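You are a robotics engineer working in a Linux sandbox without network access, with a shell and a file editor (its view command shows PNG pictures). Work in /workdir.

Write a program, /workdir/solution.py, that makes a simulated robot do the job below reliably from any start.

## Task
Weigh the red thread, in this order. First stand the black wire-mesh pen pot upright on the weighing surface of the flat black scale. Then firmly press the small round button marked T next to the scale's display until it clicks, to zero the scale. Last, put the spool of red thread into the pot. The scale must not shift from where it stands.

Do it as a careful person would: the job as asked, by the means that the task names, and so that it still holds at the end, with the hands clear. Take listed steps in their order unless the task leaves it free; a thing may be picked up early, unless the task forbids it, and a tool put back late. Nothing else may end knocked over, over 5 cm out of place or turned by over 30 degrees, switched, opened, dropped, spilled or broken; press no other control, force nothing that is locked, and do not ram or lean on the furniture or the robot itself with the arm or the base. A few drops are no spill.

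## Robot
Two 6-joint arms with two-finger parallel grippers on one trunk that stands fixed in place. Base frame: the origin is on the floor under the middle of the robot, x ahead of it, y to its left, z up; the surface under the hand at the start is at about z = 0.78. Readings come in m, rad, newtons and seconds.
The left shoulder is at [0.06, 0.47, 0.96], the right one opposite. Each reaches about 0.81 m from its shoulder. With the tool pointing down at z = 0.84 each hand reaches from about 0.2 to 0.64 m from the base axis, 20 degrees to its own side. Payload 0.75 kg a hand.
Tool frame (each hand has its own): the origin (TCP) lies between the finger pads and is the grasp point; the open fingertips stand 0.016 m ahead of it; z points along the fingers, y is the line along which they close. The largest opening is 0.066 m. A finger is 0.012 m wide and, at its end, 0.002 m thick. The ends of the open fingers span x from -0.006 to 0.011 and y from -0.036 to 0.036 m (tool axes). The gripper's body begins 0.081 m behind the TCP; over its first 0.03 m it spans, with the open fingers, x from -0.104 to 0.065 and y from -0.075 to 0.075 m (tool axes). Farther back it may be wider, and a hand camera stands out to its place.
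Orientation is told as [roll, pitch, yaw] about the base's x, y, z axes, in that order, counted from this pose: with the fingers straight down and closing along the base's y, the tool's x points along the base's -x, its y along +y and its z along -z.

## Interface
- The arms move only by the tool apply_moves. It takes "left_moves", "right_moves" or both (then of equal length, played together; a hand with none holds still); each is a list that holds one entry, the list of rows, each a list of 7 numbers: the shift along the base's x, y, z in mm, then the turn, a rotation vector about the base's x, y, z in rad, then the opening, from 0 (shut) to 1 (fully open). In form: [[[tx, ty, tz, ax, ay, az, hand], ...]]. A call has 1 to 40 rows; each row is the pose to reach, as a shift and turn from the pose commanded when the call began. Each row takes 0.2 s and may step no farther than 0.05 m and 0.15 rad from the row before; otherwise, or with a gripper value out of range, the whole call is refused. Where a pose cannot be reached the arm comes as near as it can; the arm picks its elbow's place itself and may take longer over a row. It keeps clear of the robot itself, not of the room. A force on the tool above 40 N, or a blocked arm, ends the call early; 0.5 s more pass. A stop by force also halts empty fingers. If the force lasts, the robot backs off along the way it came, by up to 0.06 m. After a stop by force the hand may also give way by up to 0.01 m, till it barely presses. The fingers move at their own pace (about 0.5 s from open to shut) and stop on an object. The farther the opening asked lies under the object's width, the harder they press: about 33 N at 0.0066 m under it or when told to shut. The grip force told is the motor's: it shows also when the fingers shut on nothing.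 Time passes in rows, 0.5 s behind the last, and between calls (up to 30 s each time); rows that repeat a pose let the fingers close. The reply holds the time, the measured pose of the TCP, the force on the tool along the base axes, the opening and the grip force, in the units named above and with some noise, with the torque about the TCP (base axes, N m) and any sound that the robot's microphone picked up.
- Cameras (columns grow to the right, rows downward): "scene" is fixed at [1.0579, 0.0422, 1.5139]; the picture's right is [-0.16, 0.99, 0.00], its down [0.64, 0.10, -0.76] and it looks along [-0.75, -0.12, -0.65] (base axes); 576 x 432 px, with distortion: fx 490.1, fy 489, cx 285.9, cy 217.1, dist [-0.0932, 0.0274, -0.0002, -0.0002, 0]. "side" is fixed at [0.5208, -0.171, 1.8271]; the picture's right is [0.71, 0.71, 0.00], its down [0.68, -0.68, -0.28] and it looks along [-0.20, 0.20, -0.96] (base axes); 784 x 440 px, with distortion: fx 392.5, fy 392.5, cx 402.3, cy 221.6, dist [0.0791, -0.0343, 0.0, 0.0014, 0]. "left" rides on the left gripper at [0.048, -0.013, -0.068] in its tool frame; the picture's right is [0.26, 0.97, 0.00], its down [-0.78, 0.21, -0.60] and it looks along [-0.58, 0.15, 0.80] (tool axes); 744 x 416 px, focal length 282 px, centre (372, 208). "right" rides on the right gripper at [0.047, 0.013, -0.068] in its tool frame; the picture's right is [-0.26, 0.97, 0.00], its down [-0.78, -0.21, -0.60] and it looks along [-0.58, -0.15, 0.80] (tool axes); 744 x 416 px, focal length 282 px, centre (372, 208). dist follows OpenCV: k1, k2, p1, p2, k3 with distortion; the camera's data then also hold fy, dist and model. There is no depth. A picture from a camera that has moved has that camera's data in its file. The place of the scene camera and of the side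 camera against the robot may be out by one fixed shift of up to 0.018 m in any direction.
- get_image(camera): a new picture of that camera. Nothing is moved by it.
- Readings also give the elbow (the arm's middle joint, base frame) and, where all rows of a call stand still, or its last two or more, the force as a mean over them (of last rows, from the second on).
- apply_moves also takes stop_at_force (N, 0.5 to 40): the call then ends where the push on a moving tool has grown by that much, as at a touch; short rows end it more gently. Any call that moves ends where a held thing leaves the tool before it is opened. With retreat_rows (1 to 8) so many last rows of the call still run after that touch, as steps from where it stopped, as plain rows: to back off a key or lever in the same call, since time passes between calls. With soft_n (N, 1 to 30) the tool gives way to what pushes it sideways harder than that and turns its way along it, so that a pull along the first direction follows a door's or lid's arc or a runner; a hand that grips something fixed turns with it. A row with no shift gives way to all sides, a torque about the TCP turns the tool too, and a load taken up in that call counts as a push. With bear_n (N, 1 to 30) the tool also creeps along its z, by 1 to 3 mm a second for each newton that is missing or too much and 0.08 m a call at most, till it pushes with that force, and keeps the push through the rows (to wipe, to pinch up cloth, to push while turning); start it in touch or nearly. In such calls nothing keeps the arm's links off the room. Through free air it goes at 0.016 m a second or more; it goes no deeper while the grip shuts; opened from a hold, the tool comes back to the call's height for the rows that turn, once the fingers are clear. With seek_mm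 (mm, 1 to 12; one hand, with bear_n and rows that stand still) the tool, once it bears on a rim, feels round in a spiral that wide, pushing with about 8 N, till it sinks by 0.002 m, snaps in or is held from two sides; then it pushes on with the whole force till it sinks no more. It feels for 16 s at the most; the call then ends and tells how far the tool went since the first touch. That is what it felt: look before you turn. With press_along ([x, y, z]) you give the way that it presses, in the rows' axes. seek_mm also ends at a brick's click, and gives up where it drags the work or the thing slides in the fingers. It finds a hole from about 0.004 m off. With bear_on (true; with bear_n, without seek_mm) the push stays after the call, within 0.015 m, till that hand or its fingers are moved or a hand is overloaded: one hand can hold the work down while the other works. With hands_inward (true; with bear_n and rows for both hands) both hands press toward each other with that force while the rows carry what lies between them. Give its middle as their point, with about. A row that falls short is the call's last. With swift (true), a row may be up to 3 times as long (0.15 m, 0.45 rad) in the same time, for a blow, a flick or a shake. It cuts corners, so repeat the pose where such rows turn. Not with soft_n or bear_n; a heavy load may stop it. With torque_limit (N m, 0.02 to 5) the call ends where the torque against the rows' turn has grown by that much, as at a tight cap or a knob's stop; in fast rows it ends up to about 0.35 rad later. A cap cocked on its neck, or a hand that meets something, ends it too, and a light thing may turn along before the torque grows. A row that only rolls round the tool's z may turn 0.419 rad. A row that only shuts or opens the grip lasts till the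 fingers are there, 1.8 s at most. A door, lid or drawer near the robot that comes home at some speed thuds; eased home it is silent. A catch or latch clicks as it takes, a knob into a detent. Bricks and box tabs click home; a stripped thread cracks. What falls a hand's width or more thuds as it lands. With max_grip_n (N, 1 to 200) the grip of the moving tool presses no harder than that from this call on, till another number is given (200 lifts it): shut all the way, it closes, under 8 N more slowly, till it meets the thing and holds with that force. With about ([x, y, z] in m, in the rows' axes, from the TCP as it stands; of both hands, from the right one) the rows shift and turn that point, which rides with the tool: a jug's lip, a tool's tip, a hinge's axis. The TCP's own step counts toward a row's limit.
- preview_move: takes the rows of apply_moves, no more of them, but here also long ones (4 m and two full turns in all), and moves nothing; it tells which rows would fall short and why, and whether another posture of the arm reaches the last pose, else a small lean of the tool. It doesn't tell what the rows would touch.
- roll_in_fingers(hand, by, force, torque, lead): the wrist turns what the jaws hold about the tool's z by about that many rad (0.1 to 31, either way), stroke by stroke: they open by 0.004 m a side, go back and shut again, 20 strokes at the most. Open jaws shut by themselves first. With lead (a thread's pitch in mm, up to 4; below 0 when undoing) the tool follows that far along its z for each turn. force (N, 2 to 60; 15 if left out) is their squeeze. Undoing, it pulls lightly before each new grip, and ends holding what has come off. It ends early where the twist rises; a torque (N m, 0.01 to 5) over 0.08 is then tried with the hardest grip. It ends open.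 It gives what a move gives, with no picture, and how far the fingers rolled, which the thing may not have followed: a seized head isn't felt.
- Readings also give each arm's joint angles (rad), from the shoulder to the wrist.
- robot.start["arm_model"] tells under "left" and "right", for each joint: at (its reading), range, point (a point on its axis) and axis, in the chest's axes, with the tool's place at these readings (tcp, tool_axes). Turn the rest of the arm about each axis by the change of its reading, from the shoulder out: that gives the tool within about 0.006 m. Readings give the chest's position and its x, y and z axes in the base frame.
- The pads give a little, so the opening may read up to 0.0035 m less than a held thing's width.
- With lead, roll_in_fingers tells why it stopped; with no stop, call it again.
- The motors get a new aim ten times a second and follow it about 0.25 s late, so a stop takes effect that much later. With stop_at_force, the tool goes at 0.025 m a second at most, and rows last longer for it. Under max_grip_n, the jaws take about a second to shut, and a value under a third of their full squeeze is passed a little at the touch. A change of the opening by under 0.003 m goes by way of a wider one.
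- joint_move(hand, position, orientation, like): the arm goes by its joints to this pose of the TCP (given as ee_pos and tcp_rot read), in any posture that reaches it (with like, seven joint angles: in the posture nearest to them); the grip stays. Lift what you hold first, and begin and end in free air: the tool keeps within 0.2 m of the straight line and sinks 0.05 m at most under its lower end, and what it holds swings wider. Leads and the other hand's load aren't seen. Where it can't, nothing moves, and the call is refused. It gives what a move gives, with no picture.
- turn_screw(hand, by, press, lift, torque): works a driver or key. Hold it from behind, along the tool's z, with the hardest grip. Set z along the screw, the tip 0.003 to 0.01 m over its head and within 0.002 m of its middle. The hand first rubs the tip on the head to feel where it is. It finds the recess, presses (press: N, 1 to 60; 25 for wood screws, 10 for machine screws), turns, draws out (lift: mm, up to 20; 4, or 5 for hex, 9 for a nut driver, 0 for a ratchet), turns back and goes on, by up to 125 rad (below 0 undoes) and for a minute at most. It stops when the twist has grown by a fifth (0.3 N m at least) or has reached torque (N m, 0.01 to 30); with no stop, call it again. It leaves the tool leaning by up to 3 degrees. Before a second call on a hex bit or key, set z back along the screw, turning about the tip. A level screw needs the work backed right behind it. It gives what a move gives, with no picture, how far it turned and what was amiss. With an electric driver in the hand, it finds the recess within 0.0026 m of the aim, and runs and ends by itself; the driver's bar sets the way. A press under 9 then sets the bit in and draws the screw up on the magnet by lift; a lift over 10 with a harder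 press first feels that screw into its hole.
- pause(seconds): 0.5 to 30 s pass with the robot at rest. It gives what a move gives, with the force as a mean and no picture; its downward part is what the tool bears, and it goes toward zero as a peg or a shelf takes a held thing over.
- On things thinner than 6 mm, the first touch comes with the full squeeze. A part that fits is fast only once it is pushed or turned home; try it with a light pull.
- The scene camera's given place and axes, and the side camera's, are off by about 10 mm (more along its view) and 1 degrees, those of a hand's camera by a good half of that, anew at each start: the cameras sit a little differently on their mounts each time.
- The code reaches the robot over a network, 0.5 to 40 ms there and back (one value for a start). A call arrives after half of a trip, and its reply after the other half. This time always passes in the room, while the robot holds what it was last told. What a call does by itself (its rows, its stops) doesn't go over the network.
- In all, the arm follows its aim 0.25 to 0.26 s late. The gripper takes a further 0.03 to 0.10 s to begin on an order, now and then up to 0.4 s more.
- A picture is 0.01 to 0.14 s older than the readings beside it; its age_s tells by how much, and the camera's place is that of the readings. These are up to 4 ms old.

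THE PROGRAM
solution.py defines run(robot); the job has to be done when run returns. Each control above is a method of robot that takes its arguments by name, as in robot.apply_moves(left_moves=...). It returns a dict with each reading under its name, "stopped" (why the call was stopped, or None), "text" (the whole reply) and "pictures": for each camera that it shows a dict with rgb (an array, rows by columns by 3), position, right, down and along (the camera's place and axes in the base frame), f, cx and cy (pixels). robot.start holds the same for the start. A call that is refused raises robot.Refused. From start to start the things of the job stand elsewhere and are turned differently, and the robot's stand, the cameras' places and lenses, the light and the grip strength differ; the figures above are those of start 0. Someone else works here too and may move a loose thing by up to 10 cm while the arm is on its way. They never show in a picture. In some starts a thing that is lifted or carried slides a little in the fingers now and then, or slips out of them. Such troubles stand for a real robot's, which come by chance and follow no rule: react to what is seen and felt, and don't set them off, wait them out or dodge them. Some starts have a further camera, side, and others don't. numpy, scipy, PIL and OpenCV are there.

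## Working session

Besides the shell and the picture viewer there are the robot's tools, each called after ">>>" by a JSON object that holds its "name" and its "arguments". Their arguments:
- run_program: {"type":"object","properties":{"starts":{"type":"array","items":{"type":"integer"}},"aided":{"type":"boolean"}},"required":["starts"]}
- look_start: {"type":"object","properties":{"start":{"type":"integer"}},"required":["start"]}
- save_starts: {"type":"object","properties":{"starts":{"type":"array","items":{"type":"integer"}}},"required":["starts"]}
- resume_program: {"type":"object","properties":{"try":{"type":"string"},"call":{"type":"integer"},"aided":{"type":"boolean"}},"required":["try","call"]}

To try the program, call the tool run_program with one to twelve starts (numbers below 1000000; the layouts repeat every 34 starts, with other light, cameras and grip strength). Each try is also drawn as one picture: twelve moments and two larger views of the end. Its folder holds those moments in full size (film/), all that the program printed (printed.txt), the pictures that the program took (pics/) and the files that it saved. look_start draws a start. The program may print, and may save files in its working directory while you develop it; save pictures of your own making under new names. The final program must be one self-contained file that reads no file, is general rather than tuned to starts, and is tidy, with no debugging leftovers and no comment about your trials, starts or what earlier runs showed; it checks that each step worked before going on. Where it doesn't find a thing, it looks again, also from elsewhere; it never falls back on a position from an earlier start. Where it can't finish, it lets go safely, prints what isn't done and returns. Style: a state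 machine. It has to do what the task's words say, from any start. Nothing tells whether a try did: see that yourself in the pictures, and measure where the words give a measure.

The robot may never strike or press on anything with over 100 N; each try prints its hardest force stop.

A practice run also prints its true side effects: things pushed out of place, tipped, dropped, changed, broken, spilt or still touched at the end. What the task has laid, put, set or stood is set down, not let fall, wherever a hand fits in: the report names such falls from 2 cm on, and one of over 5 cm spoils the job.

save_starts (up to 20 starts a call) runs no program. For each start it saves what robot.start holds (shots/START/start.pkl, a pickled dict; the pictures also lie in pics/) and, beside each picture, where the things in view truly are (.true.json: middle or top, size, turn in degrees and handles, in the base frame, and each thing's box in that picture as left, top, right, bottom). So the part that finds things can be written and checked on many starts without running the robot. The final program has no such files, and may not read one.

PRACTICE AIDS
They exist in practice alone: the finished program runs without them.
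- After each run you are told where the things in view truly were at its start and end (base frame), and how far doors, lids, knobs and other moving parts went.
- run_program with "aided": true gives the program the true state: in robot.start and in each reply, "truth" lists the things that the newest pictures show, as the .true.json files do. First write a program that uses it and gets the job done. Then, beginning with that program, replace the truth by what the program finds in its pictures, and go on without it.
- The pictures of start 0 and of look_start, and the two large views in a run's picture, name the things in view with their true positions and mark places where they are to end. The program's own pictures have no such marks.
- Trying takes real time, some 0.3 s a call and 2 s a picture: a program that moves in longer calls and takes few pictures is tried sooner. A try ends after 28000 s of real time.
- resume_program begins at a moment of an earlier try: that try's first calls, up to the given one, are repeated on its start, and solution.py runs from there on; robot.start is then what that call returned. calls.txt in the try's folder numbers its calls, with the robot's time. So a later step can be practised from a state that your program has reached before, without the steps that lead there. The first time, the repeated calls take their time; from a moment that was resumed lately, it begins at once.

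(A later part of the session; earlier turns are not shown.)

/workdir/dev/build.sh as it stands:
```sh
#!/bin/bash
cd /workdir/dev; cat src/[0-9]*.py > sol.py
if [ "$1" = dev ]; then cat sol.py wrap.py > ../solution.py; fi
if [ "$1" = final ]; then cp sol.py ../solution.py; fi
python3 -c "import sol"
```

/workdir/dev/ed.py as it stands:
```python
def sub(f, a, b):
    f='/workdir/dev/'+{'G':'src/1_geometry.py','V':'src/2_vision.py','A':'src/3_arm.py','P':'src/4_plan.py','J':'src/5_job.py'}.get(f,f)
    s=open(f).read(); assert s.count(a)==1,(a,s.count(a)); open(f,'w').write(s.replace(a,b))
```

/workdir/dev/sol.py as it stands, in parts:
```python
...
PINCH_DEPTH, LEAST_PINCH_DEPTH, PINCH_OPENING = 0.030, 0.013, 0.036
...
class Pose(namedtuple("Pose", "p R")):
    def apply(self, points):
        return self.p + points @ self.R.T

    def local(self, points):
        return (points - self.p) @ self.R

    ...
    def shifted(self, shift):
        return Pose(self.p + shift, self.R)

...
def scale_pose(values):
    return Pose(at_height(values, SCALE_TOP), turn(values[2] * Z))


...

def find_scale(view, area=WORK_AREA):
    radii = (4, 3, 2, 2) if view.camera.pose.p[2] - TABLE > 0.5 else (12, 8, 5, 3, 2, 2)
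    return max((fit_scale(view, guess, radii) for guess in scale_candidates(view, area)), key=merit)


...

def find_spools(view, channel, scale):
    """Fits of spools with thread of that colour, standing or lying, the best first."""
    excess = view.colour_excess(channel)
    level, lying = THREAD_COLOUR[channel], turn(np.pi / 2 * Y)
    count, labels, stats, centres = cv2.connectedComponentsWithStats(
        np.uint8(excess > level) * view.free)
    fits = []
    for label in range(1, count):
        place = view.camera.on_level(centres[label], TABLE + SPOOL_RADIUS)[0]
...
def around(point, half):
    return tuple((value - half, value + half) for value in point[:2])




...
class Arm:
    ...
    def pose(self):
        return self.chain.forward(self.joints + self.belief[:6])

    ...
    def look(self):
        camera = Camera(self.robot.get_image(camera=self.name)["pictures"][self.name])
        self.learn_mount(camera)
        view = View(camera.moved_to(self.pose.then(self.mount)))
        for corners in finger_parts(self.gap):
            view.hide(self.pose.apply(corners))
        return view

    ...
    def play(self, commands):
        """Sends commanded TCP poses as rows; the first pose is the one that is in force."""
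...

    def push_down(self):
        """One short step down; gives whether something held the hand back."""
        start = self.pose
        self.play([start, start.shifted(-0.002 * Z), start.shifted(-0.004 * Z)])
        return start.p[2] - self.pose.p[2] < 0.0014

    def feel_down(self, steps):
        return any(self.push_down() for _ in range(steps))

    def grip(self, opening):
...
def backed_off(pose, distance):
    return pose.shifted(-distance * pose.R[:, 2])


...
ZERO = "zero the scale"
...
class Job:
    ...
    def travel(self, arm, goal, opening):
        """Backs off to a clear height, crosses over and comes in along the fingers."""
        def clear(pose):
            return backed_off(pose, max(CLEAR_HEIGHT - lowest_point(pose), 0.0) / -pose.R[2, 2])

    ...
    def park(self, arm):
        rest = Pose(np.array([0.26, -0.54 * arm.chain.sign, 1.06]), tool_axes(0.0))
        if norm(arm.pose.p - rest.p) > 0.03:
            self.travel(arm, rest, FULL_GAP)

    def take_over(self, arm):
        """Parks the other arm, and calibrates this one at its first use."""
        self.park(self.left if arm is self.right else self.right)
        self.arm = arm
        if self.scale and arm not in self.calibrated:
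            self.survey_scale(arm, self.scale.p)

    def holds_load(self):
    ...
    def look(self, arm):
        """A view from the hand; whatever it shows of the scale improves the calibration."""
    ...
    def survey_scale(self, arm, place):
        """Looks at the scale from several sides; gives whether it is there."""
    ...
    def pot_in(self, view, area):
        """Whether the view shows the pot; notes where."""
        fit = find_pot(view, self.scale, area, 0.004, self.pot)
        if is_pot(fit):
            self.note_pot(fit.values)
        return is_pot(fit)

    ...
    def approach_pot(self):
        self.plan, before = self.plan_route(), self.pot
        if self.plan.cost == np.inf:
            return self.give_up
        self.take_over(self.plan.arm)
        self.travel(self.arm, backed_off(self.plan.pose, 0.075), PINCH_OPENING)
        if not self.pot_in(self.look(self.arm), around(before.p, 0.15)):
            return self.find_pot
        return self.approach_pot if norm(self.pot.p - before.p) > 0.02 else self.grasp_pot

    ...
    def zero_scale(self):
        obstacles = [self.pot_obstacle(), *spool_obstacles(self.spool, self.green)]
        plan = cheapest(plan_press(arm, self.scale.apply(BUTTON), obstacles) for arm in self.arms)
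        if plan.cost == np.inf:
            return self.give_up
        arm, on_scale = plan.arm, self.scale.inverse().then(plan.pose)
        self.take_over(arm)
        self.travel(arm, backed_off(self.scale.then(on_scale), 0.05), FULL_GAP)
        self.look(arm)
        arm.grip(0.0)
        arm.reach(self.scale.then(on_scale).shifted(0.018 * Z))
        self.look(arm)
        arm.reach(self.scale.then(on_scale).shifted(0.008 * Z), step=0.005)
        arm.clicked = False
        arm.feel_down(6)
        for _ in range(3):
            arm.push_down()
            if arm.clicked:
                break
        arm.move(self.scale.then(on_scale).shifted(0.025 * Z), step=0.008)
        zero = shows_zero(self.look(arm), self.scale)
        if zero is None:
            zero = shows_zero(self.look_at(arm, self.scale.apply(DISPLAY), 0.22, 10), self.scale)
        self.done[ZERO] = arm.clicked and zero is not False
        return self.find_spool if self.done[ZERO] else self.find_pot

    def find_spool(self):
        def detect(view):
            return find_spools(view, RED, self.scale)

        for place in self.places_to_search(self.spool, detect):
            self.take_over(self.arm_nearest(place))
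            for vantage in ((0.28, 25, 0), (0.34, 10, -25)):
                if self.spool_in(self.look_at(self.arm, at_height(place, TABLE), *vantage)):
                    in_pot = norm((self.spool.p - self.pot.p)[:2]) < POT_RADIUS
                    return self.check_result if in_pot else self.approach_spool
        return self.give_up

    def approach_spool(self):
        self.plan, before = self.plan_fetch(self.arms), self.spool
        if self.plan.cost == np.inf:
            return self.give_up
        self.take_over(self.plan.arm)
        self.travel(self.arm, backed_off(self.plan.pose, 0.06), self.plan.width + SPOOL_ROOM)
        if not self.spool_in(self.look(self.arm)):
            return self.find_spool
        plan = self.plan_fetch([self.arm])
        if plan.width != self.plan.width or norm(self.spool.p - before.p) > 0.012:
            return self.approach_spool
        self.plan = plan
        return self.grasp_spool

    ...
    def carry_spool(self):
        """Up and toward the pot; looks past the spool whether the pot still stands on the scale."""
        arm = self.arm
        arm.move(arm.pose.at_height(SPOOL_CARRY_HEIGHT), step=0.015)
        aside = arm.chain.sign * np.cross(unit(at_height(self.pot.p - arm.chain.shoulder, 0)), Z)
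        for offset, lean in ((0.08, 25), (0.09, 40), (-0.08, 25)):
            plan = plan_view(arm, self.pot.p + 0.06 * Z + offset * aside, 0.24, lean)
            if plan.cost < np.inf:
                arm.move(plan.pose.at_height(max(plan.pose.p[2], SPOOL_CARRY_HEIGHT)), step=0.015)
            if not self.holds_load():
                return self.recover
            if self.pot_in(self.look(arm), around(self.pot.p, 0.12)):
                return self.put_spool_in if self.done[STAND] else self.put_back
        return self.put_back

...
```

```bash
cd /workdir/runs/016_start31; sed -n 89,123p trace.txt | cut -c1-220; cd ..; python3 - <<'EOF'
import glob,re
rows=[]
for f in sorted(glob.glob('01[0-6]_start*/trace.txt')):
    L=open(f).read().split('\n')
    for i,l in enumerate(L):
        if l.startswith('== zero_scale'):
            seq=[]
            for m in L[i+1:]:
                if m.startswith('=='): break
                if 'd[0.0, 0.0, -4.0]' in m:
                    F=re.search(r'F \[([^\]]*)\]',m).group(1).split(',')
                    at=re.search(r'at \[([^\]]*)\]',m)
                    seq.append('%s%.0f@%s'%('C' if 'click' in m else '',float(F[2]),at.group(1).split(',')[2].strip()[1:] if at else 'X'))
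                if 'shows_zero' in m: seq.append(m.split()[-1])
            print(f.split('/')[0][1:],' '.join(seq))
EOF
```

```text
== approach_pot #44 cpu 17 pen[323.0, 0.0, 829.0]/t0 red[407.0, -357.0, 801.0]/t0
   route right 0.3 15 [431.8, -169.6, 798.0]
  #45 l n21 d[13.5, 454.5, 68.8] g1.00  F [-8.48, -3.32, -9.4] gap 0.0659  at [258.9, 539.4, 1060.1] err [-1.1, -0.6, 0.1] w0.380
  #46 r n24 d[23.2, 539.8, -122.0] g0.55  F [-9.19, -16.08, -2.47] gap 0.0362  at [292.9, -19.6, 929.0] err [-0.2, -2.7, -2.0] w0.496
  #47 r n3 d[1.1, 5.9, -4.4] g0.55  F [-9.1, -17.06, -1.88] gap 0.0362  at [294.1, -13.5, 924.8] err [1.0, 1.6, 0.7] w0.500
  look 17 #48 pen[323.0, 0.0, 829.0]/t0 red[407.0, -357.0, 801.0]/t0
   find_pot  ([314.2, -2.0, 779.4], 'tilt 0.4') 0.81/0.69
== grasp_pot #48 cpu 19 pen[323.0, 0.0, 829.0]/t0 red[407.0, -357.0, 801.0]/t0
  #49 r n7 d[-20.2, 0.4, -39.1] g0.55  F [2.71, 3.45, 6.48] gap 0.0362  at [274.7, -8.3, 892.2] err [-1.2, 1.3, 1.4] w0.484
  look 18 #50 pen[323.0, 0.0, 829.0]/t0 red[407.0, -357.0, 801.0]/t0
   fit_pot  ([313.5, -2.1, 778.8], 'tilt 0.4') 0.83/0.68
  #51 r n8 d[1.8, 12.2, -43.1] g0.55  F [-1.13, -3.87, 4.71] gap 0.0362  at [276.6, 1.6, 845.6] err [1.3, -0.4, -1.2] w0.482
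  look 19 #52 pen[323.0, 0.0, 829.0]/t0 red[407.0, -357.0, 801.0]/t0
   fit_pot  ([313.8, -3.5, 779.1], 'tilt 1.0') 0.66/0.69
  #53 r n5 d[0.0, 0.0, 0.0] g0.00  F [-1.93, -4.03, 5.32] gap 0.0034  at [275.0, 2.3, 845.6]
== carry_pot #53 cpu 19 pen[324.0, 5.0, 832.0]/t5 red[407.0, -357.0, 801.0]/t0
  #54 r n4 d[1.8, 2.8, 45.5] g0.00  F [-1.43, -2.37, -10.8] gap 0.0034  at [273.4, 0.0, 864.1] err [-1.6, -2.3, -2.5] w0.486
  look 20 #55 pen[323.0, 3.0, 851.0]/t5 red[407.0, -357.0, 801.0]/t0
   fit_held_pot  ([316.0, 0.8, 802.3], 'tilt 5.4') 0.61/0.44
  #56 r n5 d[28.0, -39.0, -4.8] g0.00  F [11.43, 18.75, -3.77] gap 0.0034  at [302.5, -34.0, 866.1] err [3.1, -0.1, 0.5] w0.464
  look 21 #57 pen[351.0, -40.0, 852.0]/t5 red[407.0, -357.0, 801.0]/t0
   fit_held_pot  ([347.3, -42.4, 804.9], 'tilt 7.3') 0.63/0.44
  #58 r n4 d[-8.2, 3.1, 32.4] g0.00  F [-0.39, -1.67, -10.99] gap 0.0034  at [297.1, -34.4, 894.0] err [0.5, -0.5, -0.4] w0.469
  look 22 #59 pen[346.0, -40.0, 880.0]/t6 red[407.0, -357.0, 801.0]/t0
   fit_held_pot  ([339.6, -43.4, 834.7], 'tilt 8.4') 0.65/0.41
  #60 r n12 d[112.0, -106.4, -15.6] g0.00  F [-8.62, -8.26, -5.45] gap 0.0034  at [403.3, -134.8, 894.4] err [-1.3, 1.1, 1.3] w0.452
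  look 23 #61 pen[440.0, -164.0, 880.0]/t6 red[407.0, -357.0, 801.0]/t0
   fit_held_pot  ([428.5, -166.4, 834.4], 'tilt 6.3') 0.70/0.13
== stand_pot #61 cpu 22 pen[440.0, -164.0, 880.0]/t6 red[407.0, -357.0, 801.0]/t0
  #62 r n7 d[0.8, -5.5, -36.3] g0.00  F [2.36, 3.19, 5.69] gap 0.003  at [407.5, -137.6, 870.2] err [1.0, 0.4, 1.9] w0.446
  #63 r n4 d[0.0, 0.0, -4.0] g0.00  F [2.61, 3.13, 5.68] gap 0.003  at [407.2, -137.8, 864.6]
  #64 r n4 d[0.0, 0.0, -4.0] g0.00  F [6.48, 7.86, 12.66] gap 0.003  at [408.8, -136.2, 864.5]
  #65 r n5 d[0.0, 0.0, 0.0] g0.55  F [3.01, 3.73, 7.15] gap 0.0361  at [407.5, -138.2, 862.3]
  #66 r n10 d[-12.9, -5.4, 79.3] g0.55  F [-0.21, -1.43, -9.93] gap 0.0361  at [393.4, -147.5, 916.7] err [-1.5, 0.6, -3.5] w0.445
== find_pot #66 cpu 22 pen[447.0, -167.0, 847.0]/t0 red[407.0, -357.0, 801.0]/t0
10_start13 6@06.0 7@02.3 C10@00.5 18@00.7 23@00.9 True
10_start16 6@05.2 C7@02.6 11@01.1 17@00.7 22@00.9 True
10_start18 7@06.7 7@03.4 C11@00.6 20@00.3 33@00.4 None True
10_start22 6@05.7 C7@02.2 12@01.0 19@00.8 True
10_start27 6@06.9 6@02.9 C9@01.6 13@00.8 True
10_start33 6@05.9 6@02.9 C9@00.3 16@00.4 21@99.8 True
13_start10 6@07.8 6@03.8 C8@01.0 15@99.8 22@00.2 True
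13_start11 6@07.5 C7@03.2 14@01.6 21@01.6 29@02.0 None True
13_start17 6@06.6 6@02.3 C8@00.4 14@00.6 19@00.2 True
13_start18 6@07.1 7@02.6 C11@00.4 21@00.1 30@00.0 None True
13_start3 6@06.3 C7@02.8 12@01.6 18@01.2 True
13_start4 6@06.6 7@02.8 C10@00.6 19@00.5 27@99.9 None True
13_start6 7@07.6 7@03.2 C8@00.9 19@00.3 25@99.8 None True
13_start7 6@05.3 C8@03.0 12@01.5 21@00.8 29@01.1 True
14_start19 5@07.0 6@02.7 C9@00.7 16@00.5 23@00.3 None True
14_start21 6@06.9 6@02.5 C9@00.5 15@00.0 22@99.6 None True
14_start29 6@05.9 6@02.9 C10@00.1 18@99.6 24@99.9 True
14_start32 5@07.0 5@03.9 C8@01.3 13@01.5 16@01.4 True
15_start1 6@04.4 7@01.9 C10@00.4 17@99.6 23@00.0 True
15_start10 6@04.9 C7@01.7 14@00.1 18@00.4 24@00.0 None True
15_start13 6@06.1 6@02.7 C10@00.5 16@01.0 21@00.6 True
15_start17 6@05.8 7@02.4 C9@00.8 14@00.3 18@00.1 True
15_start2 6@06.5 6@03.1 C7@02.3 11@00.3 True
15_start22 6@06.6 7@03.0 C10@01.0 16@01.2 22@00.9 True
15_start24 5@07.5 5@04.3 6@01.7 C9@00.7 13@00.3 True
15_start27 5@05.1 6@03.2 C9@00.8 14@01.1 18@00.1 True
15_start30 6@06.2 7@02.7 C9@01.4 13@01.1 True
15_start32 5@04.7 C6@02.7 11@00.6 14@01.4 18@00.8 True
16_start12 7@05.8 7@02.9 C12@01.5 18@01.0 None True
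16_start18 6@07.3 7@02.3 C10@01.0 21@00.5 None True
16_start26 7@07.2 6@03.9 C9@00.6 14@00.0 21@00.1 True
16_start28 6@07.6 7@03.9 C13@01.8 20@01.6 26@01.7 None True
16_start3 6@06.4 C7@02.2 14@01.2 21@01.3 True
16_start31 8@06.1 8@02.3 C13@99.7 25@98.9 38@X
16_start31 8@05.7 8@02.5 C12@99.5 22@98.8 35@98.6 True
```

```bash
cd /workdir/dev; cp -r src src_016; cat ed.py; python3 - <<'EOF'
from ed import sub
sub('A','''    def push_down(self):
        """One short step down; gives whether something held the hand back."""
        start = self.pose
        self.play([start, start.shifted(-0.002 * Z), start.shifted(-0.004 * Z)])
        return start.p[2] - self.pose.p[2] < 0.0014

    def feel_down(self, steps):
        return any(self.push_down() for _ in range(steps))
''','''    def push_down(self, depth=0.004):
        """One short step down; gives whether something held the hand back."""
        start = self.pose
        self.play([start, start.shifted(-depth / 2 * Z), start.shifted(-depth * Z)])
        return start.p[2] - self.pose.p[2] < 0.35 * depth

    def feel_down(self, steps):
        return any(self.push_down() for _ in range(steps))

    def press_down(self, steps):
        """Steps down till a click is heard, and then a little farther; gives whether it came."""
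        self.clicked, held_back = False, 0
        for _ in range(steps):
            held_back = held_back + 1 if self.push_down() else 0
            if self.clicked:
                self.push_down(0.002)
            if self.clicked or held_back == 2:
                break
        return self.clicked
''')
sub('J','''        arm.clicked = False
        arm.feel_down(6)
        for _ in range(3):
            arm.push_down()
            if arm.clicked:
                break
''','''        clicked = arm.press_down(6)
''')
sub('J','self.done[ZERO] = arm.clicked and','self.done[ZERO] = clicked and')
sub('J','''        """Parks the other arm, and calibrates this one at its first use."""
        self.park(self.left if arm is self.right else self.right)
        self.arm = arm
        if self.scale and arm not in self.calibrated:
            self.survey_scale(arm, self.scale.p)
''','''        """Parks the other arm.  Each arm goes by its own sightings of the scale."""
        self.park(self.left if arm is self.right else self.right)
        self.arm = arm
        if arm in self.calibrated:
            self.scale = scale_pose(arm.belief[6:])
        elif self.scale:
            self.survey_scale(arm, self.scale.p)
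''')
sub('J','''        self.take_over(self.plan.arm)
        self.travel(self.arm, backed_off(self.plan.pose, 0.075), PINCH_OPENING)
        if not self.pot_in(self.look(self.arm), around(before.p, 0.15)):
            return self.find_pot
''','''        goal_on_scale = self.scale.local(self.plan.goal)
        self.take_over(self.plan.arm)
        self.travel(self.arm, backed_off(self.plan.pose, 0.075), PINCH_OPENING)
        if not self.pot_in(self.look(self.arm), around(before.p, 0.15)):
            return self.find_pot
        self.plan = self.plan._replace(goal=self.scale.apply(goal_on_scale))
''')
# docstrings for the states
for name,doc in [
 ('find_scale','The scale is the landmark: the arms are calibrated on it.'),
 ('find_pot','Also the check after each step: where the pot stands tells what is still to do.'),
 ('approach_pot','Plans the carry and looks from above the grasp whether the pot is still there.'),
 ('grasp_pot','Pinches the wall of the pot, which is wider than the fingers open.'),
 ('stand_pot','Sets the pot down at the goal of this carry.'),
 ('zero_scale','Presses the T button; the click must be heard, and the display must not gainsay it.'),
 ('find_spool','Looks for the red thread, which may stand, lie or be in the pot already.'),
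 ('approach_spool','Plans the grasp and looks from above it whether the spool is still there.'),
 ('grasp_spool','Comes down in two stages, with a look at each, and shuts the fingers.'),
 ('put_spool_in','Lowers the spool as deep into the pot as the fingers go, and lets go.'),
 ('give_up','Lets go safely of whatever is held.'),
 ('finish','Takes both hands clear.'),
]:
    sub('J','    def %s(self):\n'%name,'    def %s(self):\n        """%s"""\n'%(name,doc))
EOF
./build.sh dev; awk 'length>100' sol.py; grep -n "clicked" sol.py; grep -n -B3 -A3 "^# ---" sol.py | grep -c . ; python3 -m pyflakes sol.py 2>&1 | head
```

```text
def sub(f, a, b):
    f='/workdir/dev/'+{'G':'src/1_geometry.py','V':'src/2_vision.py','A':'src/3_arm.py','P':'src/4_plan.py','J':'src/5_job.py'}.get(f,f)
    s=open(f).read(); assert s.count(a)==1,(a,s.count(a)); open(f,'w').write(s.replace(a,b))
792:        self.opening, self.clicked = FULL_GAP, False
882:        self.clicked |= "click" in reply.get("heard", "")
930:        self.clicked, held_back = False, 0
933:            if self.clicked:
935:            if self.clicked or held_back == 2:
937:        return self.clicked
1495:        clicked = arm.press_down(6)
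1500:        self.done[ZERO] = clicked and zero is not False
79
python3.13: No module named pyflakes
```

>>> {"name": "run_program", "arguments": {"starts": [31,28,12,26,65,99,5,8], "aided": true}}

```text
start 31: the program ran to its end; ended at 206 s after 114 calls; force stops 0; side effects: none; picture: runs/017_start31/film.png
truly, at the start (base frame, m): pen pot middle [0.494, 0.185, 0.829], turned 49.0 degrees; parcel scale pan top [0.421, -0.168, 0.798], turned -73.0 degrees; parcel scale tare button middle [0.338, -0.251, 0.799], slid to -0.0 (shut 0.0, open 0.002); thread spool middle [0.407, -0.357, 0.801], turned 19.0 degrees; parcel scale middle [0.404, -0.173, 0.789], turned -73.0 degrees; thread spool middle [0.315, -0.33, 0.801], turned -90.0 degrees; white headband middle [0.759, 0.697, 0.887]
truly, at the end (base frame, m): pen pot middle [0.426, -0.164, 0.847], turned -37.0 degrees; parcel scale pan top [0.421, -0.168, 0.798], turned -73.0 degrees; parcel scale tare button middle [0.338, -0.25, 0.799], slid to -0.0 (shut 0.0, open 0.002); thread spool middle [0.421, -0.177, 0.823], turned 35.0 degrees; parcel scale middle [0.404, -0.173, 0.789], turned -73.0 degrees; thread spool middle [0.315, -0.33, 0.801], turned -90.0 degrees
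truly, parts that move: parcel scale tare button slides from 0 (shut) to 2 (open) mm: -0 at the start, -0 to 2 on the way, -0 at the end
fisc fipo appo grpo capo stpo fipo appo grpo capo stpo fipo zesc fisp apsp grsp casp puspin chre finish

start 28: the program ran to its end; ended at 211 s after 117 calls; force stops 0; side effects: none; picture: runs/017_start28/film.png
truly, at the start (base frame, m): pen pot middle [0.429, 0.184, 0.829], turned 65.0 degrees; parcel scale pan top [0.454, -0.157, 0.798], turned -73.0 degrees; parcel scale tare button middle [0.37, -0.239, 0.799], slid to -0.0 (shut 0.0, open 0.002); thread spool middle [0.34, -0.441, 0.801], turned 126.0 degrees; parcel scale middle [0.437, -0.162, 0.789], turned -73.0 degrees; thread spool middle [0.302, -0.33, 0.801], turned -90.0 degrees
truly, at the end (base frame, m): pen pot middle [0.46, -0.157, 0.847], turned -8.0 degrees; parcel scale pan top [0.454, -0.157, 0.798], turned -73.0 degrees; parcel scale tare button middle [0.37, -0.239, 0.799], slid to -0.0 (shut 0.0, open 0.002); thread spool middle [0.473, -0.147, 0.823], turned 152.0 degrees; parcel scale middle [0.437, -0.162, 0.789], turned -73.0 degrees; thread spool middle [0.302, -0.33, 0.801], turned -90.0 degrees
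truly, parts that move: parcel scale tare button slides from 0 (shut) to 2 (open) mm: -0 at the start, -0 to 2 on the way, -0 at the end
fisc fipo appo grpo capo stpo fipo appo grpo capo stpo fipo zesc fisp apsp grsp casp puspin chre finish

start 12: the program ran to its end; ended at 213 s after 113 calls; force stops 0; side effects: none; picture: runs/017_start12/film.png
truly, at the start (base frame, m): pen pot middle [0.426, 0.168, 0.829], turned 130.0 degrees; parcel scale pan top [0.464, -0.131, 0.798], turned -78.0 degrees; parcel scale tare button middle [0.373, -0.206, 0.799], slid to -0.0 (shut 0.0, open 0.002); thread spool middle [0.588, -0.438, 0.801], turned -85.0 degrees; parcel scale middle [0.446, -0.135, 0.789], turned -78.0 degrees; thread spool middle [0.486, -0.33, 0.801], turned -90.0 degrees
truly, at the end (base frame, m): pen pot middle [0.463, -0.125, 0.847], turned 66.0 degrees; parcel scale pan top [0.464, -0.131, 0.798], turned -78.0 degrees; parcel scale tare button middle [0.373, -0.206, 0.799], slid to -0.0 (shut 0.0, open 0.002); thread spool middle [0.454, -0.133, 0.823], turned -48.0 degrees; parcel scale middle [0.446, -0.135, 0.789], turned -78.0 degrees; thread spool middle [0.486, -0.33, 0.801], turned -90.0 degrees
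truly, parts that move: parcel scale tare button slides from 0 (shut) to 2 (open) mm: -0 at the start, -0 to 2 on the way, -0 at the end; front flap of the cork carton turns from 0 (shut) to 110 (open) degrees: 78 at the start, 78 to 78 on the way, 78 at the end; left flap of the cork carton turns from 0 (shut) to 110 (open) degrees: 104 at the start, 104 to 104 on the way, 104 at the end; right flap of the cork carton turns from 0 (shut) to 110 (open) degrees: 112 at the start, 112 to 112 on the way, 112 at the end
fisc fipo appo grpo capo stpo fipo appo grpo capo stpo fipo zesc fisp apsp grsp casp puspin chre finish

start 26: the program ran to its end; ended at 172 s after 92 calls; force stops 0; side effects: none; picture: runs/017_start26/film.png
truly, at the start (base frame, m): pen pot middle [0.47, 0.179, 0.829], turned 165.0 degrees; parcel scale pan top [0.416, -0.099, 0.798], turned -96.0 degrees; parcel scale tare button middle [0.307, -0.143, 0.799], slid to -0.0 (shut 0.0, open 0.002); thread spool middle [0.477, -0.288, 0.801], turned 100.0 degrees; parcel scale middle [0.398, -0.097, 0.789], turned -96.0 degrees; thread spool middle [0.385, -0.366, 0.801], turned -90.0 degrees
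truly, at the end (base frame, m): pen pot middle [0.409, -0.095, 0.847], turned 85.0 degrees; parcel scale pan top [0.416, -0.099, 0.798], turned -96.0 degrees; parcel scale tare button middle [0.307, -0.143, 0.799], slid to -0.0 (shut 0.0, open 0.002); thread spool middle [0.402, -0.104, 0.823], turned 124.0 degrees; parcel scale middle [0.398, -0.097, 0.789], turned -96.0 degrees; thread spool middle [0.385, -0.366, 0.801], turned -90.0 degrees
truly, parts that move: parcel scale tare button slides from 0 (shut) to 2 (open) mm: -0 at the start, -0 to 2 on the way, -0 at the end
fisc fipo appo grpo capo stpo fipo zesc fisp apsp grsp casp puspin chre finish

start 65: the program ran to its end; ended at 218 s after 123 calls; force stops 0; side effects: none; picture: runs/017_start65/film.png
truly, at the start (base frame, m): pen pot middle [0.494, 0.185, 0.829], turned 49.0 degrees; parcel scale pan top [0.421, -0.168, 0.798], turned -73.0 degrees; parcel scale tare button middle [0.338, -0.251, 0.799], slid to -0.0 (shut 0.0, open 0.002); thread spool middle [0.407, -0.357, 0.801], turned 19.0 degrees; parcel scale middle [0.404, -0.173, 0.789], turned -73.0 degrees; thread spool middle [0.315, -0.33, 0.801], turned -90.0 degrees; pack of black mini mesh middle [0.711, -0.36, 0.877]
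truly, at the end (base frame, m): pen pot middle [0.418, -0.158, 0.847], turned -31.0 degrees; parcel scale pan top [0.421, -0.168, 0.798], turned -73.0 degrees; parcel scale tare button middle [0.338, -0.251, 0.799], slid to -0.0 (shut 0.0, open 0.002); thread spool middle [0.414, -0.16, 0.823], turned 58.0 degrees; parcel scale middle [0.404, -0.173, 0.789], turned -73.0 degrees; thread spool middle [0.315, -0.33, 0.801], turned -90.0 degrees
truly, parts that move: parcel scale tare button slides from 0 (shut) to 2 (open) mm: -0 at the start, -0 to 2 on the way, -0 at the end
fisc fipo appo grpo capo stpo fipo appo appo grpo capo stpo fipo zesc fisp apsp grsp casp puspin chre finish

start 99: the program ran to its end; ended at 211 s after 118 calls; force stops 0; side effects: none; picture: runs/017_start99/film.png
truly, at the start (base frame, m): pen pot middle [0.494, 0.185, 0.829], turned 49.0 degrees; parcel scale pan top [0.421, -0.168, 0.798], turned -73.0 degrees; parcel scale tare button middle [0.338, -0.251, 0.799], slid to -0.0 (shut 0.0, open 0.002); thread spool middle [0.407, -0.357, 0.801], turned 19.0 degrees; parcel scale middle [0.404, -0.173, 0.789], turned -73.0 degrees; thread spool middle [0.315, -0.33, 0.801], turned -90.0 degrees; white headband middle [0.759, 0.697, 0.887]; pack of black mini mesh middle [0.711, -0.36, 0.877]
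truly, at the end (base frame, m): pen pot middle [0.43, -0.172, 0.847], turned -33.0 degrees; parcel scale pan top [0.421, -0.168, 0.798], turned -73.0 degrees; parcel scale tare button middle [0.338, -0.251, 0.799], slid to -0.0 (shut 0.0, open 0.002); thread spool middle [0.423, -0.182, 0.823], turned 57.0 degrees; parcel scale middle [0.404, -0.173, 0.789], turned -73.0 degrees; thread spool middle [0.315, -0.33, 0.801], turned -90.0 degrees
truly, parts that move: parcel scale tare button slides from 0 (shut) to 2 (open) mm: -0 at the start, -0 to 2 on the way, -0 at the end
fisc fipo appo grpo capo stpo fipo appo grpo capo stpo fipo zesc fisp apsp grsp casp puspin chre finish

start 5: the program ran to its end; ended at 213 s after 116 calls; force stops 0; side effects: none; picture: runs/017_start5/film.png
truly, at the start (base frame, m): pen pot middle [0.428, 0.137, 0.829], turned -72.0 degrees; parcel scale pan top [0.483, -0.086, 0.798], turned -90.0 degrees; parcel scale tare button middle [0.379, -0.141, 0.799], slid to -0.0 (shut 0.0, open 0.002); thread spool middle [0.513, -0.281, 0.801], turned 47.0 degrees; parcel scale middle [0.465, -0.086, 0.789], turned -90.0 degrees; thread spool middle [0.385, -0.316, 0.801], turned -90.0 degrees; pack of black mini mesh middle [0.711, -0.16, 0.877]
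truly, at the end (base frame, m): pen pot middle [0.482, -0.078, 0.847], turned -108.0 degrees; parcel scale pan top [0.483, -0.086, 0.798], turned -90.0 degrees; parcel scale tare button middle [0.379, -0.141, 0.799], slid to -0.0 (shut 0.0, open 0.002); thread spool middle [0.477, -0.083, 0.823], turned 64.0 degrees; parcel scale middle [0.465, -0.086, 0.789], turned -90.0 degrees; thread spool middle [0.385, -0.316, 0.801], turned -90.0 degrees
truly, parts that move: parcel scale tare button slides from 0 (shut) to 2 (open) mm: -0 at the start, -0 to 2 on the way, -0 at the end; front flap of the cork carton turns from 0 (shut) to 110 (open) degrees: 78 at the start, 78 to 78 on the way, 78 at the end; left flap of the cork carton turns from 0 (shut) to 110 (open) degrees: 104 at the start, 104 to 104 on the way, 104 at the end
fisc fipo appo grpo fipo appo grpo capo stpo fipo appo grpo capo stpo fipo zesc fisp apsp grsp casp puspin chre finish

start 8: the program ran to its end; ended at 201 s after 108 calls; force stops 0; side effects: none; picture: runs/017_start8/film.png
truly, at the start (base frame, m): pen pot middle [0.428, 0.101, 0.829], turned -170.0 degrees; parcel scale pan top [0.439, -0.15, 0.798], turned -71.0 degrees; parcel scale tare button middle [0.358, -0.236, 0.799], slid to -0.0 (shut 0.0, open 0.002); thread spool middle [0.414, -0.336, 0.801], turned -123.0 degrees; parcel scale middle [0.422, -0.156, 0.789], turned -71.0 degrees; thread spool middle [0.385, -0.424, 0.801], turned -90.0 degrees
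truly, at the end (base frame, m): pen pot middle [0.444, -0.144, 0.847], turned 114.0 degrees; parcel scale pan top [0.439, -0.15, 0.798], turned -71.0 degrees; parcel scale tare button middle [0.358, -0.236, 0.799], slid to -0.0 (shut 0.0, open 0.002); thread spool middle [0.438, -0.154, 0.826], turned -104.0 degrees; parcel scale middle [0.422, -0.156, 0.789], turned -71.0 degrees; thread spool middle [0.385, -0.424, 0.801], turned -90.0 degrees
truly, parts that move: parcel scale tare button slides from 0 (shut) to 2 (open) mm: -0 at the start, -0 to 2 on the way, -0 at the end
fisc fipo appo grpo capo stpo fipo appo grpo capo stpo fipo zesc fisp apsp grsp casp puspin chre finish
```

```bash
cd /workdir/dev; python3 - <<'EOF'
import re
for f in ('1_geometry','2_vision','3_arm','4_plan'):
    p=f'src/{f}.py'; s=open(p).read().rstrip('\n')+'\n'
    if f!='1_geometry': s='\n\n'+s.lstrip('\n')
    open(p,'w').write(s)
p='src/5_job.py'; s=open(p).read(); open(p,'w').write('\n\n'+s.strip('\n')+'\n')
EOF
./build.sh final; cd ..; wc -l solution.py; grep -nE "open\(|pickle|truth|print\(|DEV|_say" solution.py; tail -5 solution.py; python3 - <<'EOF'
import ast,re
s=open('/workdir/solution.py').read()
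t=ast.parse(s)
names=[n.name for n in ast.walk(t) if isinstance(n,(ast.FunctionDef,ast.ClassDef))]
for n in t.body:
    if isinstance(n,ast.Assign):
        names+=[x.id for x in ast.walk(n.targets[0]) if isinstance(x,ast.Name)]
print('unused:',[n for n in names if len(re.findall(r'\b'+n+r'\b',s))<2])
print('triple blank', '\n\n\n\n' in s)
EOF
md5sum solution.py
```

```text
1623 solution.py
1199:            print("Not done:", "; ".join(missing))
        return None


def run(robot):
    Job(robot).run()
unused: []
triple blank False
362179406c75dbffe95f8001cd72fb90  solution.py
```

>>> {"name": "run_program", "arguments": {"starts": [1020,1021,1022,1023,1024,1025,1026,1027,1028,1029,1030,1031]}}

```text
start 1020: the program ran to its end; ended at 199 s after 109 calls; force stops 0; side effects: none; picture: runs/018_start1020/film.png
truly, at the start (base frame, m): pen pot middle [0.385, 0.216, 0.829], turned -165.0 degrees; parcel scale pan top [0.535, -0.063, 0.798], turned -68.0 degrees; parcel scale tare button middle [0.459, -0.154, 0.799], slid to -0.0 (shut 0.0, open 0.002); thread spool middle [0.474, -0.359, 0.801], turned 111.0 degrees; parcel scale middle [0.518, -0.07, 0.789], turned -68.0 degrees; thread spool middle [0.465, -0.28, 0.801], turned -90.0 degrees
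truly, at the end (base frame, m): pen pot middle [0.539, -0.064, 0.847], turned 161.0 degrees; parcel scale pan top [0.535, -0.063, 0.798], turned -68.0 degrees; parcel scale tare button middle [0.459, -0.154, 0.799], slid to -0.0 (shut 0.0, open 0.002); thread spool middle [0.525, -0.058, 0.816], turned 157.0 degrees; parcel scale middle [0.518, -0.07, 0.789], turned -68.0 degrees; thread spool middle [0.465, -0.28, 0.801], turned -90.0 degrees
truly, parts that move: parcel scale tare button slides from 0 (shut) to 2 (open) mm: -0 at the start, -0 to 2 on the way, -0 at the end

start 1021: the program ran to its end; ended at 212 s after 115 calls; force stops 0; side effects: none; picture: runs/018_start1021/film.png
truly, at the start (base frame, m): pen pot middle [0.477, 0.13, 0.829], turned -86.0 degrees; parcel scale pan top [0.563, -0.21, 0.798], turned -103.0 degrees; parcel scale tare button middle [0.449, -0.24, 0.799], slid to -0.0 (shut 0.0, open 0.002); thread spool middle [0.556, -0.47, 0.801], turned 94.0 degrees; parcel scale middle [0.545, -0.206, 0.789], turned -103.0 degrees; thread spool middle [0.482, -0.38, 0.801], turned -90.0 degrees
truly, at the end (base frame, m): pen pot middle [0.569, -0.204, 0.847], turned -156.0 degrees; parcel scale pan top [0.563, -0.21, 0.798], turned -103.0 degrees; parcel scale tare button middle [0.449, -0.24, 0.799], slid to -0.0 (shut 0.0, open 0.002); thread spool middle [0.58, -0.198, 0.823], turned 124.0 degrees; parcel scale middle [0.545, -0.206, 0.789], turned -103.0 degrees; thread spool middle [0.482, -0.38, 0.801], turned -90.0 degrees
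truly, parts that move: parcel scale tare button slides from 0 (shut) to 2 (open) mm: -0 at the start, -0 to 2 on the way, -0 at the end; front flap of the cork carton turns from 0 (shut) to 110 (open) degrees: 78 at the start, 78 to 78 on the way, 78 at the end; left flap of the cork carton turns from 0 (shut) to 110 (open) degrees: 104 at the start, 104 to 104 on the way, 104 at the end

start 1022: the program ran to its end; ended at 178 s after 93 calls; force stops 0; side effects: none; picture: runs/018_start1022/film.png
truly, at the start (base frame, m): pen pot middle [0.472, 0.324, 0.829], turned -166.0 degrees; parcel scale pan top [0.548, -0.021, 0.798], turned -78.0 degrees; parcel scale tare button middle [0.457, -0.097, 0.799], slid to -0.0 (shut 0.0, open 0.002); thread spool middle [0.494, -0.246, 0.801], turned -29.0 degrees; parcel scale middle [0.53, -0.025, 0.789], turned -78.0 degrees; thread spool middle [0.435, -0.224, 0.801], turned -90.0 degrees
truly, at the end (base frame, m): pen pot middle [0.54, -0.031, 0.847], turned 113.0 degrees; parcel scale pan top [0.548, -0.021, 0.798], turned -78.0 degrees; parcel scale tare button middle [0.457, -0.097, 0.799], slid to -0.0 (shut 0.0, open 0.002); thread spool middle [0.556, -0.016, 0.823], turned 30.0 degrees; parcel scale middle [0.53, -0.025, 0.789], turned -78.0 degrees; thread spool middle [0.435, -0.224, 0.801], turned -90.0 degrees
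truly, parts that move: parcel scale tare button slides from 0 (shut) to 2 (open) mm: -0 at the start, -0 to 2 on the way, -0 at the end

start 1023: the program ran to its end; ended at 150 s after 82 calls; force stops 0; side effects: none; picture: runs/018_start1023/film.png
truly, at the start (base frame, m): pen pot middle [0.365, 0.065, 0.829], turned -82.0 degrees; parcel scale pan top [0.522, -0.241, 0.798], turned -112.0 degrees; parcel scale tare button middle [0.405, -0.253, 0.799], slid to -0.0 (shut 0.0, open 0.002); thread spool middle [0.449, -0.446, 0.801], turned 44.0 degrees; parcel scale middle [0.505, -0.234, 0.789], turned -112.0 degrees; thread spool middle [0.385, -0.47, 0.801], turned -90.0 degrees; pack of black mini mesh middle [0.711, -0.41, 0.877]; small wicker basket middle [0.778, -0.437, 0.867], turned -92.0 degrees; pack of navy mini mesh middle [0.794, -0.42, 0.88]; pack of white mini mesh middle [0.82, -0.452, 0.887]
truly, at the end (base frame, m): pen pot middle [0.528, -0.239, 0.847], turned -133.0 degrees; parcel scale pan top [0.522, -0.241, 0.798], turned -112.0 degrees; parcel scale tare button middle [0.405, -0.253, 0.799], slid to -0.0 (shut 0.0, open 0.002); thread spool middle [0.518, -0.241, 0.823], turned 52.0 degrees; parcel scale middle [0.505, -0.234, 0.789], turned -112.0 degrees; thread spool middle [0.385, -0.47, 0.801], turned -90.0 degrees
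truly, parts that move: parcel scale tare button slides from 0 (shut) to 2 (open) mm: -0 at the start, -0 to 2 on the way, -0 at the end

start 1024: the program ran to its end; ended at 149 s after 83 calls; force stops 0; side effects: none; picture: runs/018_start1024/film.png
truly, at the start (base frame, m): pen pot middle [0.432, 0.026, 0.829], turned 71.0 degrees; parcel scale pan top [0.483, -0.214, 0.798], turned -90.0 degrees; parcel scale tare button middle [0.379, -0.269, 0.799], slid to -0.0 (shut 0.0, open 0.002); thread spool middle [0.53, -0.347, 0.801], turned 121.0 degrees; parcel scale middle [0.465, -0.214, 0.789], turned -90.0 degrees; thread spool middle [0.385, -0.444, 0.801], turned -90.0 degrees; pack of black mini mesh middle [0.711, -0.31, 0.877]
truly, at the end (base frame, m): pen pot middle [0.488, -0.212, 0.847], turned 30.0 degrees; parcel scale pan top [0.483, -0.214, 0.798], turned -90.0 degrees; parcel scale tare button middle [0.379, -0.269, 0.799], slid to -0.0 (shut 0.0, open 0.002); thread spool middle [0.473, -0.222, 0.823], turned 57.0 degrees; parcel scale middle [0.465, -0.214, 0.789], turned -90.0 degrees; thread spool middle [0.385, -0.444, 0.801], turned -90.0 degrees
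truly, parts that move: parcel scale tare button slides from 0 (shut) to 2 (open) mm: -0 at the start, -0 to 2 on the way, -0 at the end

start 1025: the program ran to its end; ended at 205 s after 110 calls; force stops 0; side effects: none; picture: runs/018_start1025/film.png
truly, at the start (base frame, m): pen pot middle [0.428, 0.137, 0.829], turned -72.0 degrees; parcel scale pan top [0.483, -0.086, 0.798], turned -90.0 degrees; parcel scale tare button middle [0.379, -0.141, 0.799], slid to -0.0 (shut 0.0, open 0.002); thread spool middle [0.513, -0.281, 0.801], turned 47.0 degrees; parcel scale middle [0.465, -0.086, 0.789], turned -90.0 degrees; thread spool middle [0.385, -0.316, 0.801], turned -90.0 degrees
truly, at the end (base frame, m): pen pot middle [0.478, -0.085, 0.847], turned -70.0 degrees; parcel scale pan top [0.483, -0.086, 0.798], turned -90.0 degrees; parcel scale tare button middle [0.379, -0.141, 0.799], slid to -0.0 (shut 0.0, open 0.002); thread spool middle [0.488, -0.078, 0.823], turned 65.0 degrees; parcel scale middle [0.465, -0.086, 0.789], turned -90.0 degrees; thread spool middle [0.385, -0.316, 0.801], turned -90.0 degrees
truly, parts that move: parcel scale tare button slides from 0 (shut) to 2 (open) mm: -0 at the start, -0 to 2 on the way, -0 at the end; front flap of the cork carton turns from 0 (shut) to 110 (open) degrees: 78 at the start, 78 to 78 on the way, 78 at the end; left flap of the cork carton turns from 0 (shut) to 110 (open) degrees: 104 at the start, 104 to 104 on the way, 104 at the end

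start 1026: the program ran to its end; ended at 146 s after 83 calls; force stops 0; side effects: none; picture: runs/018_start1026/film.png
truly, at the start (base frame, m): pen pot middle [0.476, -0.058, 0.829], turned 142.0 degrees; parcel scale pan top [0.483, -0.248, 0.798], turned -90.0 degrees; parcel scale tare button middle [0.379, -0.303, 0.799], slid to -0.0 (shut 0.0, open 0.002); thread spool middle [0.421, -0.379, 0.801], turned 50.0 degrees; parcel scale middle [0.465, -0.248, 0.789], turned -90.0 degrees; thread spool middle [0.385, -0.478, 0.801], turned -90.0 degrees
truly, at the end (base frame, m): pen pot middle [0.489, -0.245, 0.847], turned 106.0 degrees; parcel scale pan top [0.483, -0.248, 0.798], turned -90.0 degrees; parcel scale tare button middle [0.379, -0.303, 0.799], slid to -0.0 (shut 0.0, open 0.002); thread spool middle [0.474, -0.253, 0.823], turned 20.0 degrees; parcel scale middle [0.465, -0.248, 0.789], turned -90.0 degrees; thread spool middle [0.385, -0.478, 0.801], turned -90.0 degrees
truly, parts that move: parcel scale tare button slides from 0 (shut) to 2 (open) mm: -0 at the start, -0 to 2 on the way, -0 at the end

start 1027: the program ran to its end; ended at 143 s after 77 calls; force stops 0; side effects: none; picture: runs/018_start1027/film.png
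truly, at the start (base frame, m): pen pot middle [0.409, 0.083, 0.829], turned 122.0 degrees; parcel scale pan top [0.483, -0.148, 0.798], turned -90.0 degrees; parcel scale tare button middle [0.379, -0.203, 0.799], slid to -0.0 (shut 0.0, open 0.002); thread spool middle [0.446, -0.481, 0.801], turned 95.0 degrees; parcel scale middle [0.465, -0.148, 0.789], turned -90.0 degrees; thread spool middle [0.385, -0.378, 0.801], turned -90.0 degrees; pack of black mini mesh middle [0.711, -0.36, 0.877]
truly, at the end (base frame, m): pen pot middle [0.488, -0.146, 0.847], turned 75.0 degrees; parcel scale pan top [0.483, -0.148, 0.798], turned -90.0 degrees; parcel scale tare button middle [0.379, -0.203, 0.799], slid to -0.0 (shut 0.0, open 0.002); thread spool middle [0.484, -0.157, 0.826], turned 148.0 degrees; parcel scale middle [0.465, -0.148, 0.789], turned -90.0 degrees; thread spool middle [0.385, -0.378, 0.801], turned -90.0 degrees
truly, parts that move: parcel scale tare button slides from 0 (shut) to 2 (open) mm: -0 at the start, -0 to 2 on the way, -0 at the end

start 1028: the program ran to its end; ended at 295 s after 157 calls; force stops 0; side effects: none; picture: runs/018_start1028/film.png
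truly, at the start (base frame, m): pen pot middle [0.428, 0.101, 0.829], turned -170.0 degrees; parcel scale pan top [0.439, -0.15, 0.798], turned -71.0 degrees; parcel scale tare button middle [0.358, -0.236, 0.799], slid to -0.0 (shut 0.0, open 0.002); thread spool middle [0.414, -0.336, 0.801], turned -123.0 degrees; parcel scale middle [0.422, -0.156, 0.789], turned -71.0 degrees; thread spool middle [0.385, -0.424, 0.801], turned -90.0 degrees
truly, at the end (base frame, m): pen pot middle [0.448, -0.152, 0.847], turned 150.0 degrees; parcel scale pan top [0.439, -0.15, 0.798], turned -71.0 degrees; parcel scale tare button middle [0.358, -0.236, 0.799], slid to -0.0 (shut 0.0, open 0.002); thread spool middle [0.467, -0.142, 0.823], turned -104.0 degrees; parcel scale middle [0.422, -0.156, 0.789], turned -71.0 degrees; thread spool middle [0.385, -0.424, 0.801], turned -90.0 degrees
truly, parts that move: parcel scale tare button slides from 0 (shut) to 2 (open) mm: -0 at the start, -0 to 2 on the way, -0 at the end

start 1029: the program ran to its end; ended at 212 s after 113 calls; force stops 0; side effects: none; picture: runs/018_start1029/film.png
truly, at the start (base frame, m): pen pot middle [0.436, 0.156, 0.829], turned -101.0 degrees; parcel scale pan top [0.457, -0.179, 0.798], turned -61.0 degrees; parcel scale tare button middle [0.392, -0.278, 0.799], slid to -0.0 (shut 0.0, open 0.002); thread spool middle [0.41, -0.467, 0.801], turned 165.0 degrees; parcel scale middle [0.441, -0.188, 0.789], turned -61.0 degrees; thread spool middle [0.305, -0.38, 0.801], turned -90.0 degrees; pack of black mini mesh middle [0.711, -0.41, 0.877]
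truly, at the end (base frame, m): pen pot middle [0.468, -0.182, 0.847], turned 162.0 degrees; parcel scale pan top [0.457, -0.179, 0.798], turned -61.0 degrees; parcel scale tare button middle [0.392, -0.278, 0.799], slid to -0.0 (shut 0.0, open 0.002); thread spool middle [0.468, -0.195, 0.816], turned 117.0 degrees; parcel scale middle [0.441, -0.188, 0.789], turned -61.0 degrees; thread spool middle [0.305, -0.38, 0.801], turned -90.0 degrees
truly, parts that move: parcel scale tare button slides from 0 (shut) to 2 (open) mm: -0 at the start, -0 to 2 on the way, -0 at the end

start 1030: the program ran to its end; ended at 178 s after 91 calls; force stops 0; side effects: none; picture: runs/018_start1030/film.png
truly, at the start (base frame, m): pen pot middle [0.5, 0.105, 0.829], turned 130.0 degrees; parcel scale pan top [0.402, -0.091, 0.798], turned -88.0 degrees; parcel scale tare button middle [0.3, -0.151, 0.799], slid to -0.0 (shut 0.0, open 0.002); thread spool middle [0.402, -0.331, 0.801], turned 84.0 degrees; parcel scale middle [0.384, -0.092, 0.789], turned -88.0 degrees; thread spool middle [0.35, -0.28, 0.801], turned -90.0 degrees
truly, at the end (base frame, m): pen pot middle [0.39, -0.09, 0.847], turned 88.0 degrees; parcel scale pan top [0.402, -0.091, 0.798], turned -88.0 degrees; parcel scale tare button middle [0.3, -0.151, 0.799], slid to -0.0 (shut 0.0, open 0.002); thread spool middle [0.384, -0.098, 0.823], turned 155.0 degrees; parcel scale middle [0.384, -0.092, 0.789], turned -88.0 degrees; thread spool middle [0.35, -0.28, 0.801], turned -90.0 degrees
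truly, parts that move: parcel scale tare button slides from 0 (shut) to 2 (open) mm: -0 at the start, -0 to 2 on the way, -0 at the end

start 1031: the program ran to its end; ended at 149 s after 82 calls; force stops 0; side effects: none; picture: runs/018_start1031/film.png
truly, at the start (base frame, m): pen pot middle [0.373, -0.032, 0.829], turned 125.0 degrees; parcel scale pan top [0.483, -0.271, 0.798], turned -90.0 degrees; parcel scale tare button middle [0.379, -0.326, 0.799], slid to -0.0 (shut 0.0, open 0.002); thread spool middle [0.37, -0.449, 0.801], turned 129.0 degrees; parcel scale middle [0.465, -0.271, 0.789], turned -90.0 degrees; thread spool middle [0.385, -0.501, 0.801], turned -90.0 degrees; pack of black mini mesh middle [0.711, -0.36, 0.877]
truly, at the end (base frame, m): pen pot middle [0.481, -0.268, 0.847], turned 70.0 degrees; parcel scale pan top [0.483, -0.271, 0.798], turned -90.0 degrees; parcel scale tare button middle [0.379, -0.326, 0.799], slid to -0.0 (shut 0.0, open 0.002); thread spool middle [0.47, -0.274, 0.823], turned -150.0 degrees; parcel scale middle [0.465, -0.271, 0.789], turned -90.0 degrees; thread spool middle [0.385, -0.501, 0.801], turned -90.0 degrees
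truly, parts that move: parcel scale tare button slides from 0 (shut) to 2 (open) mm: -0 at the start, -0 to 2 on the way, -0 at the end
```

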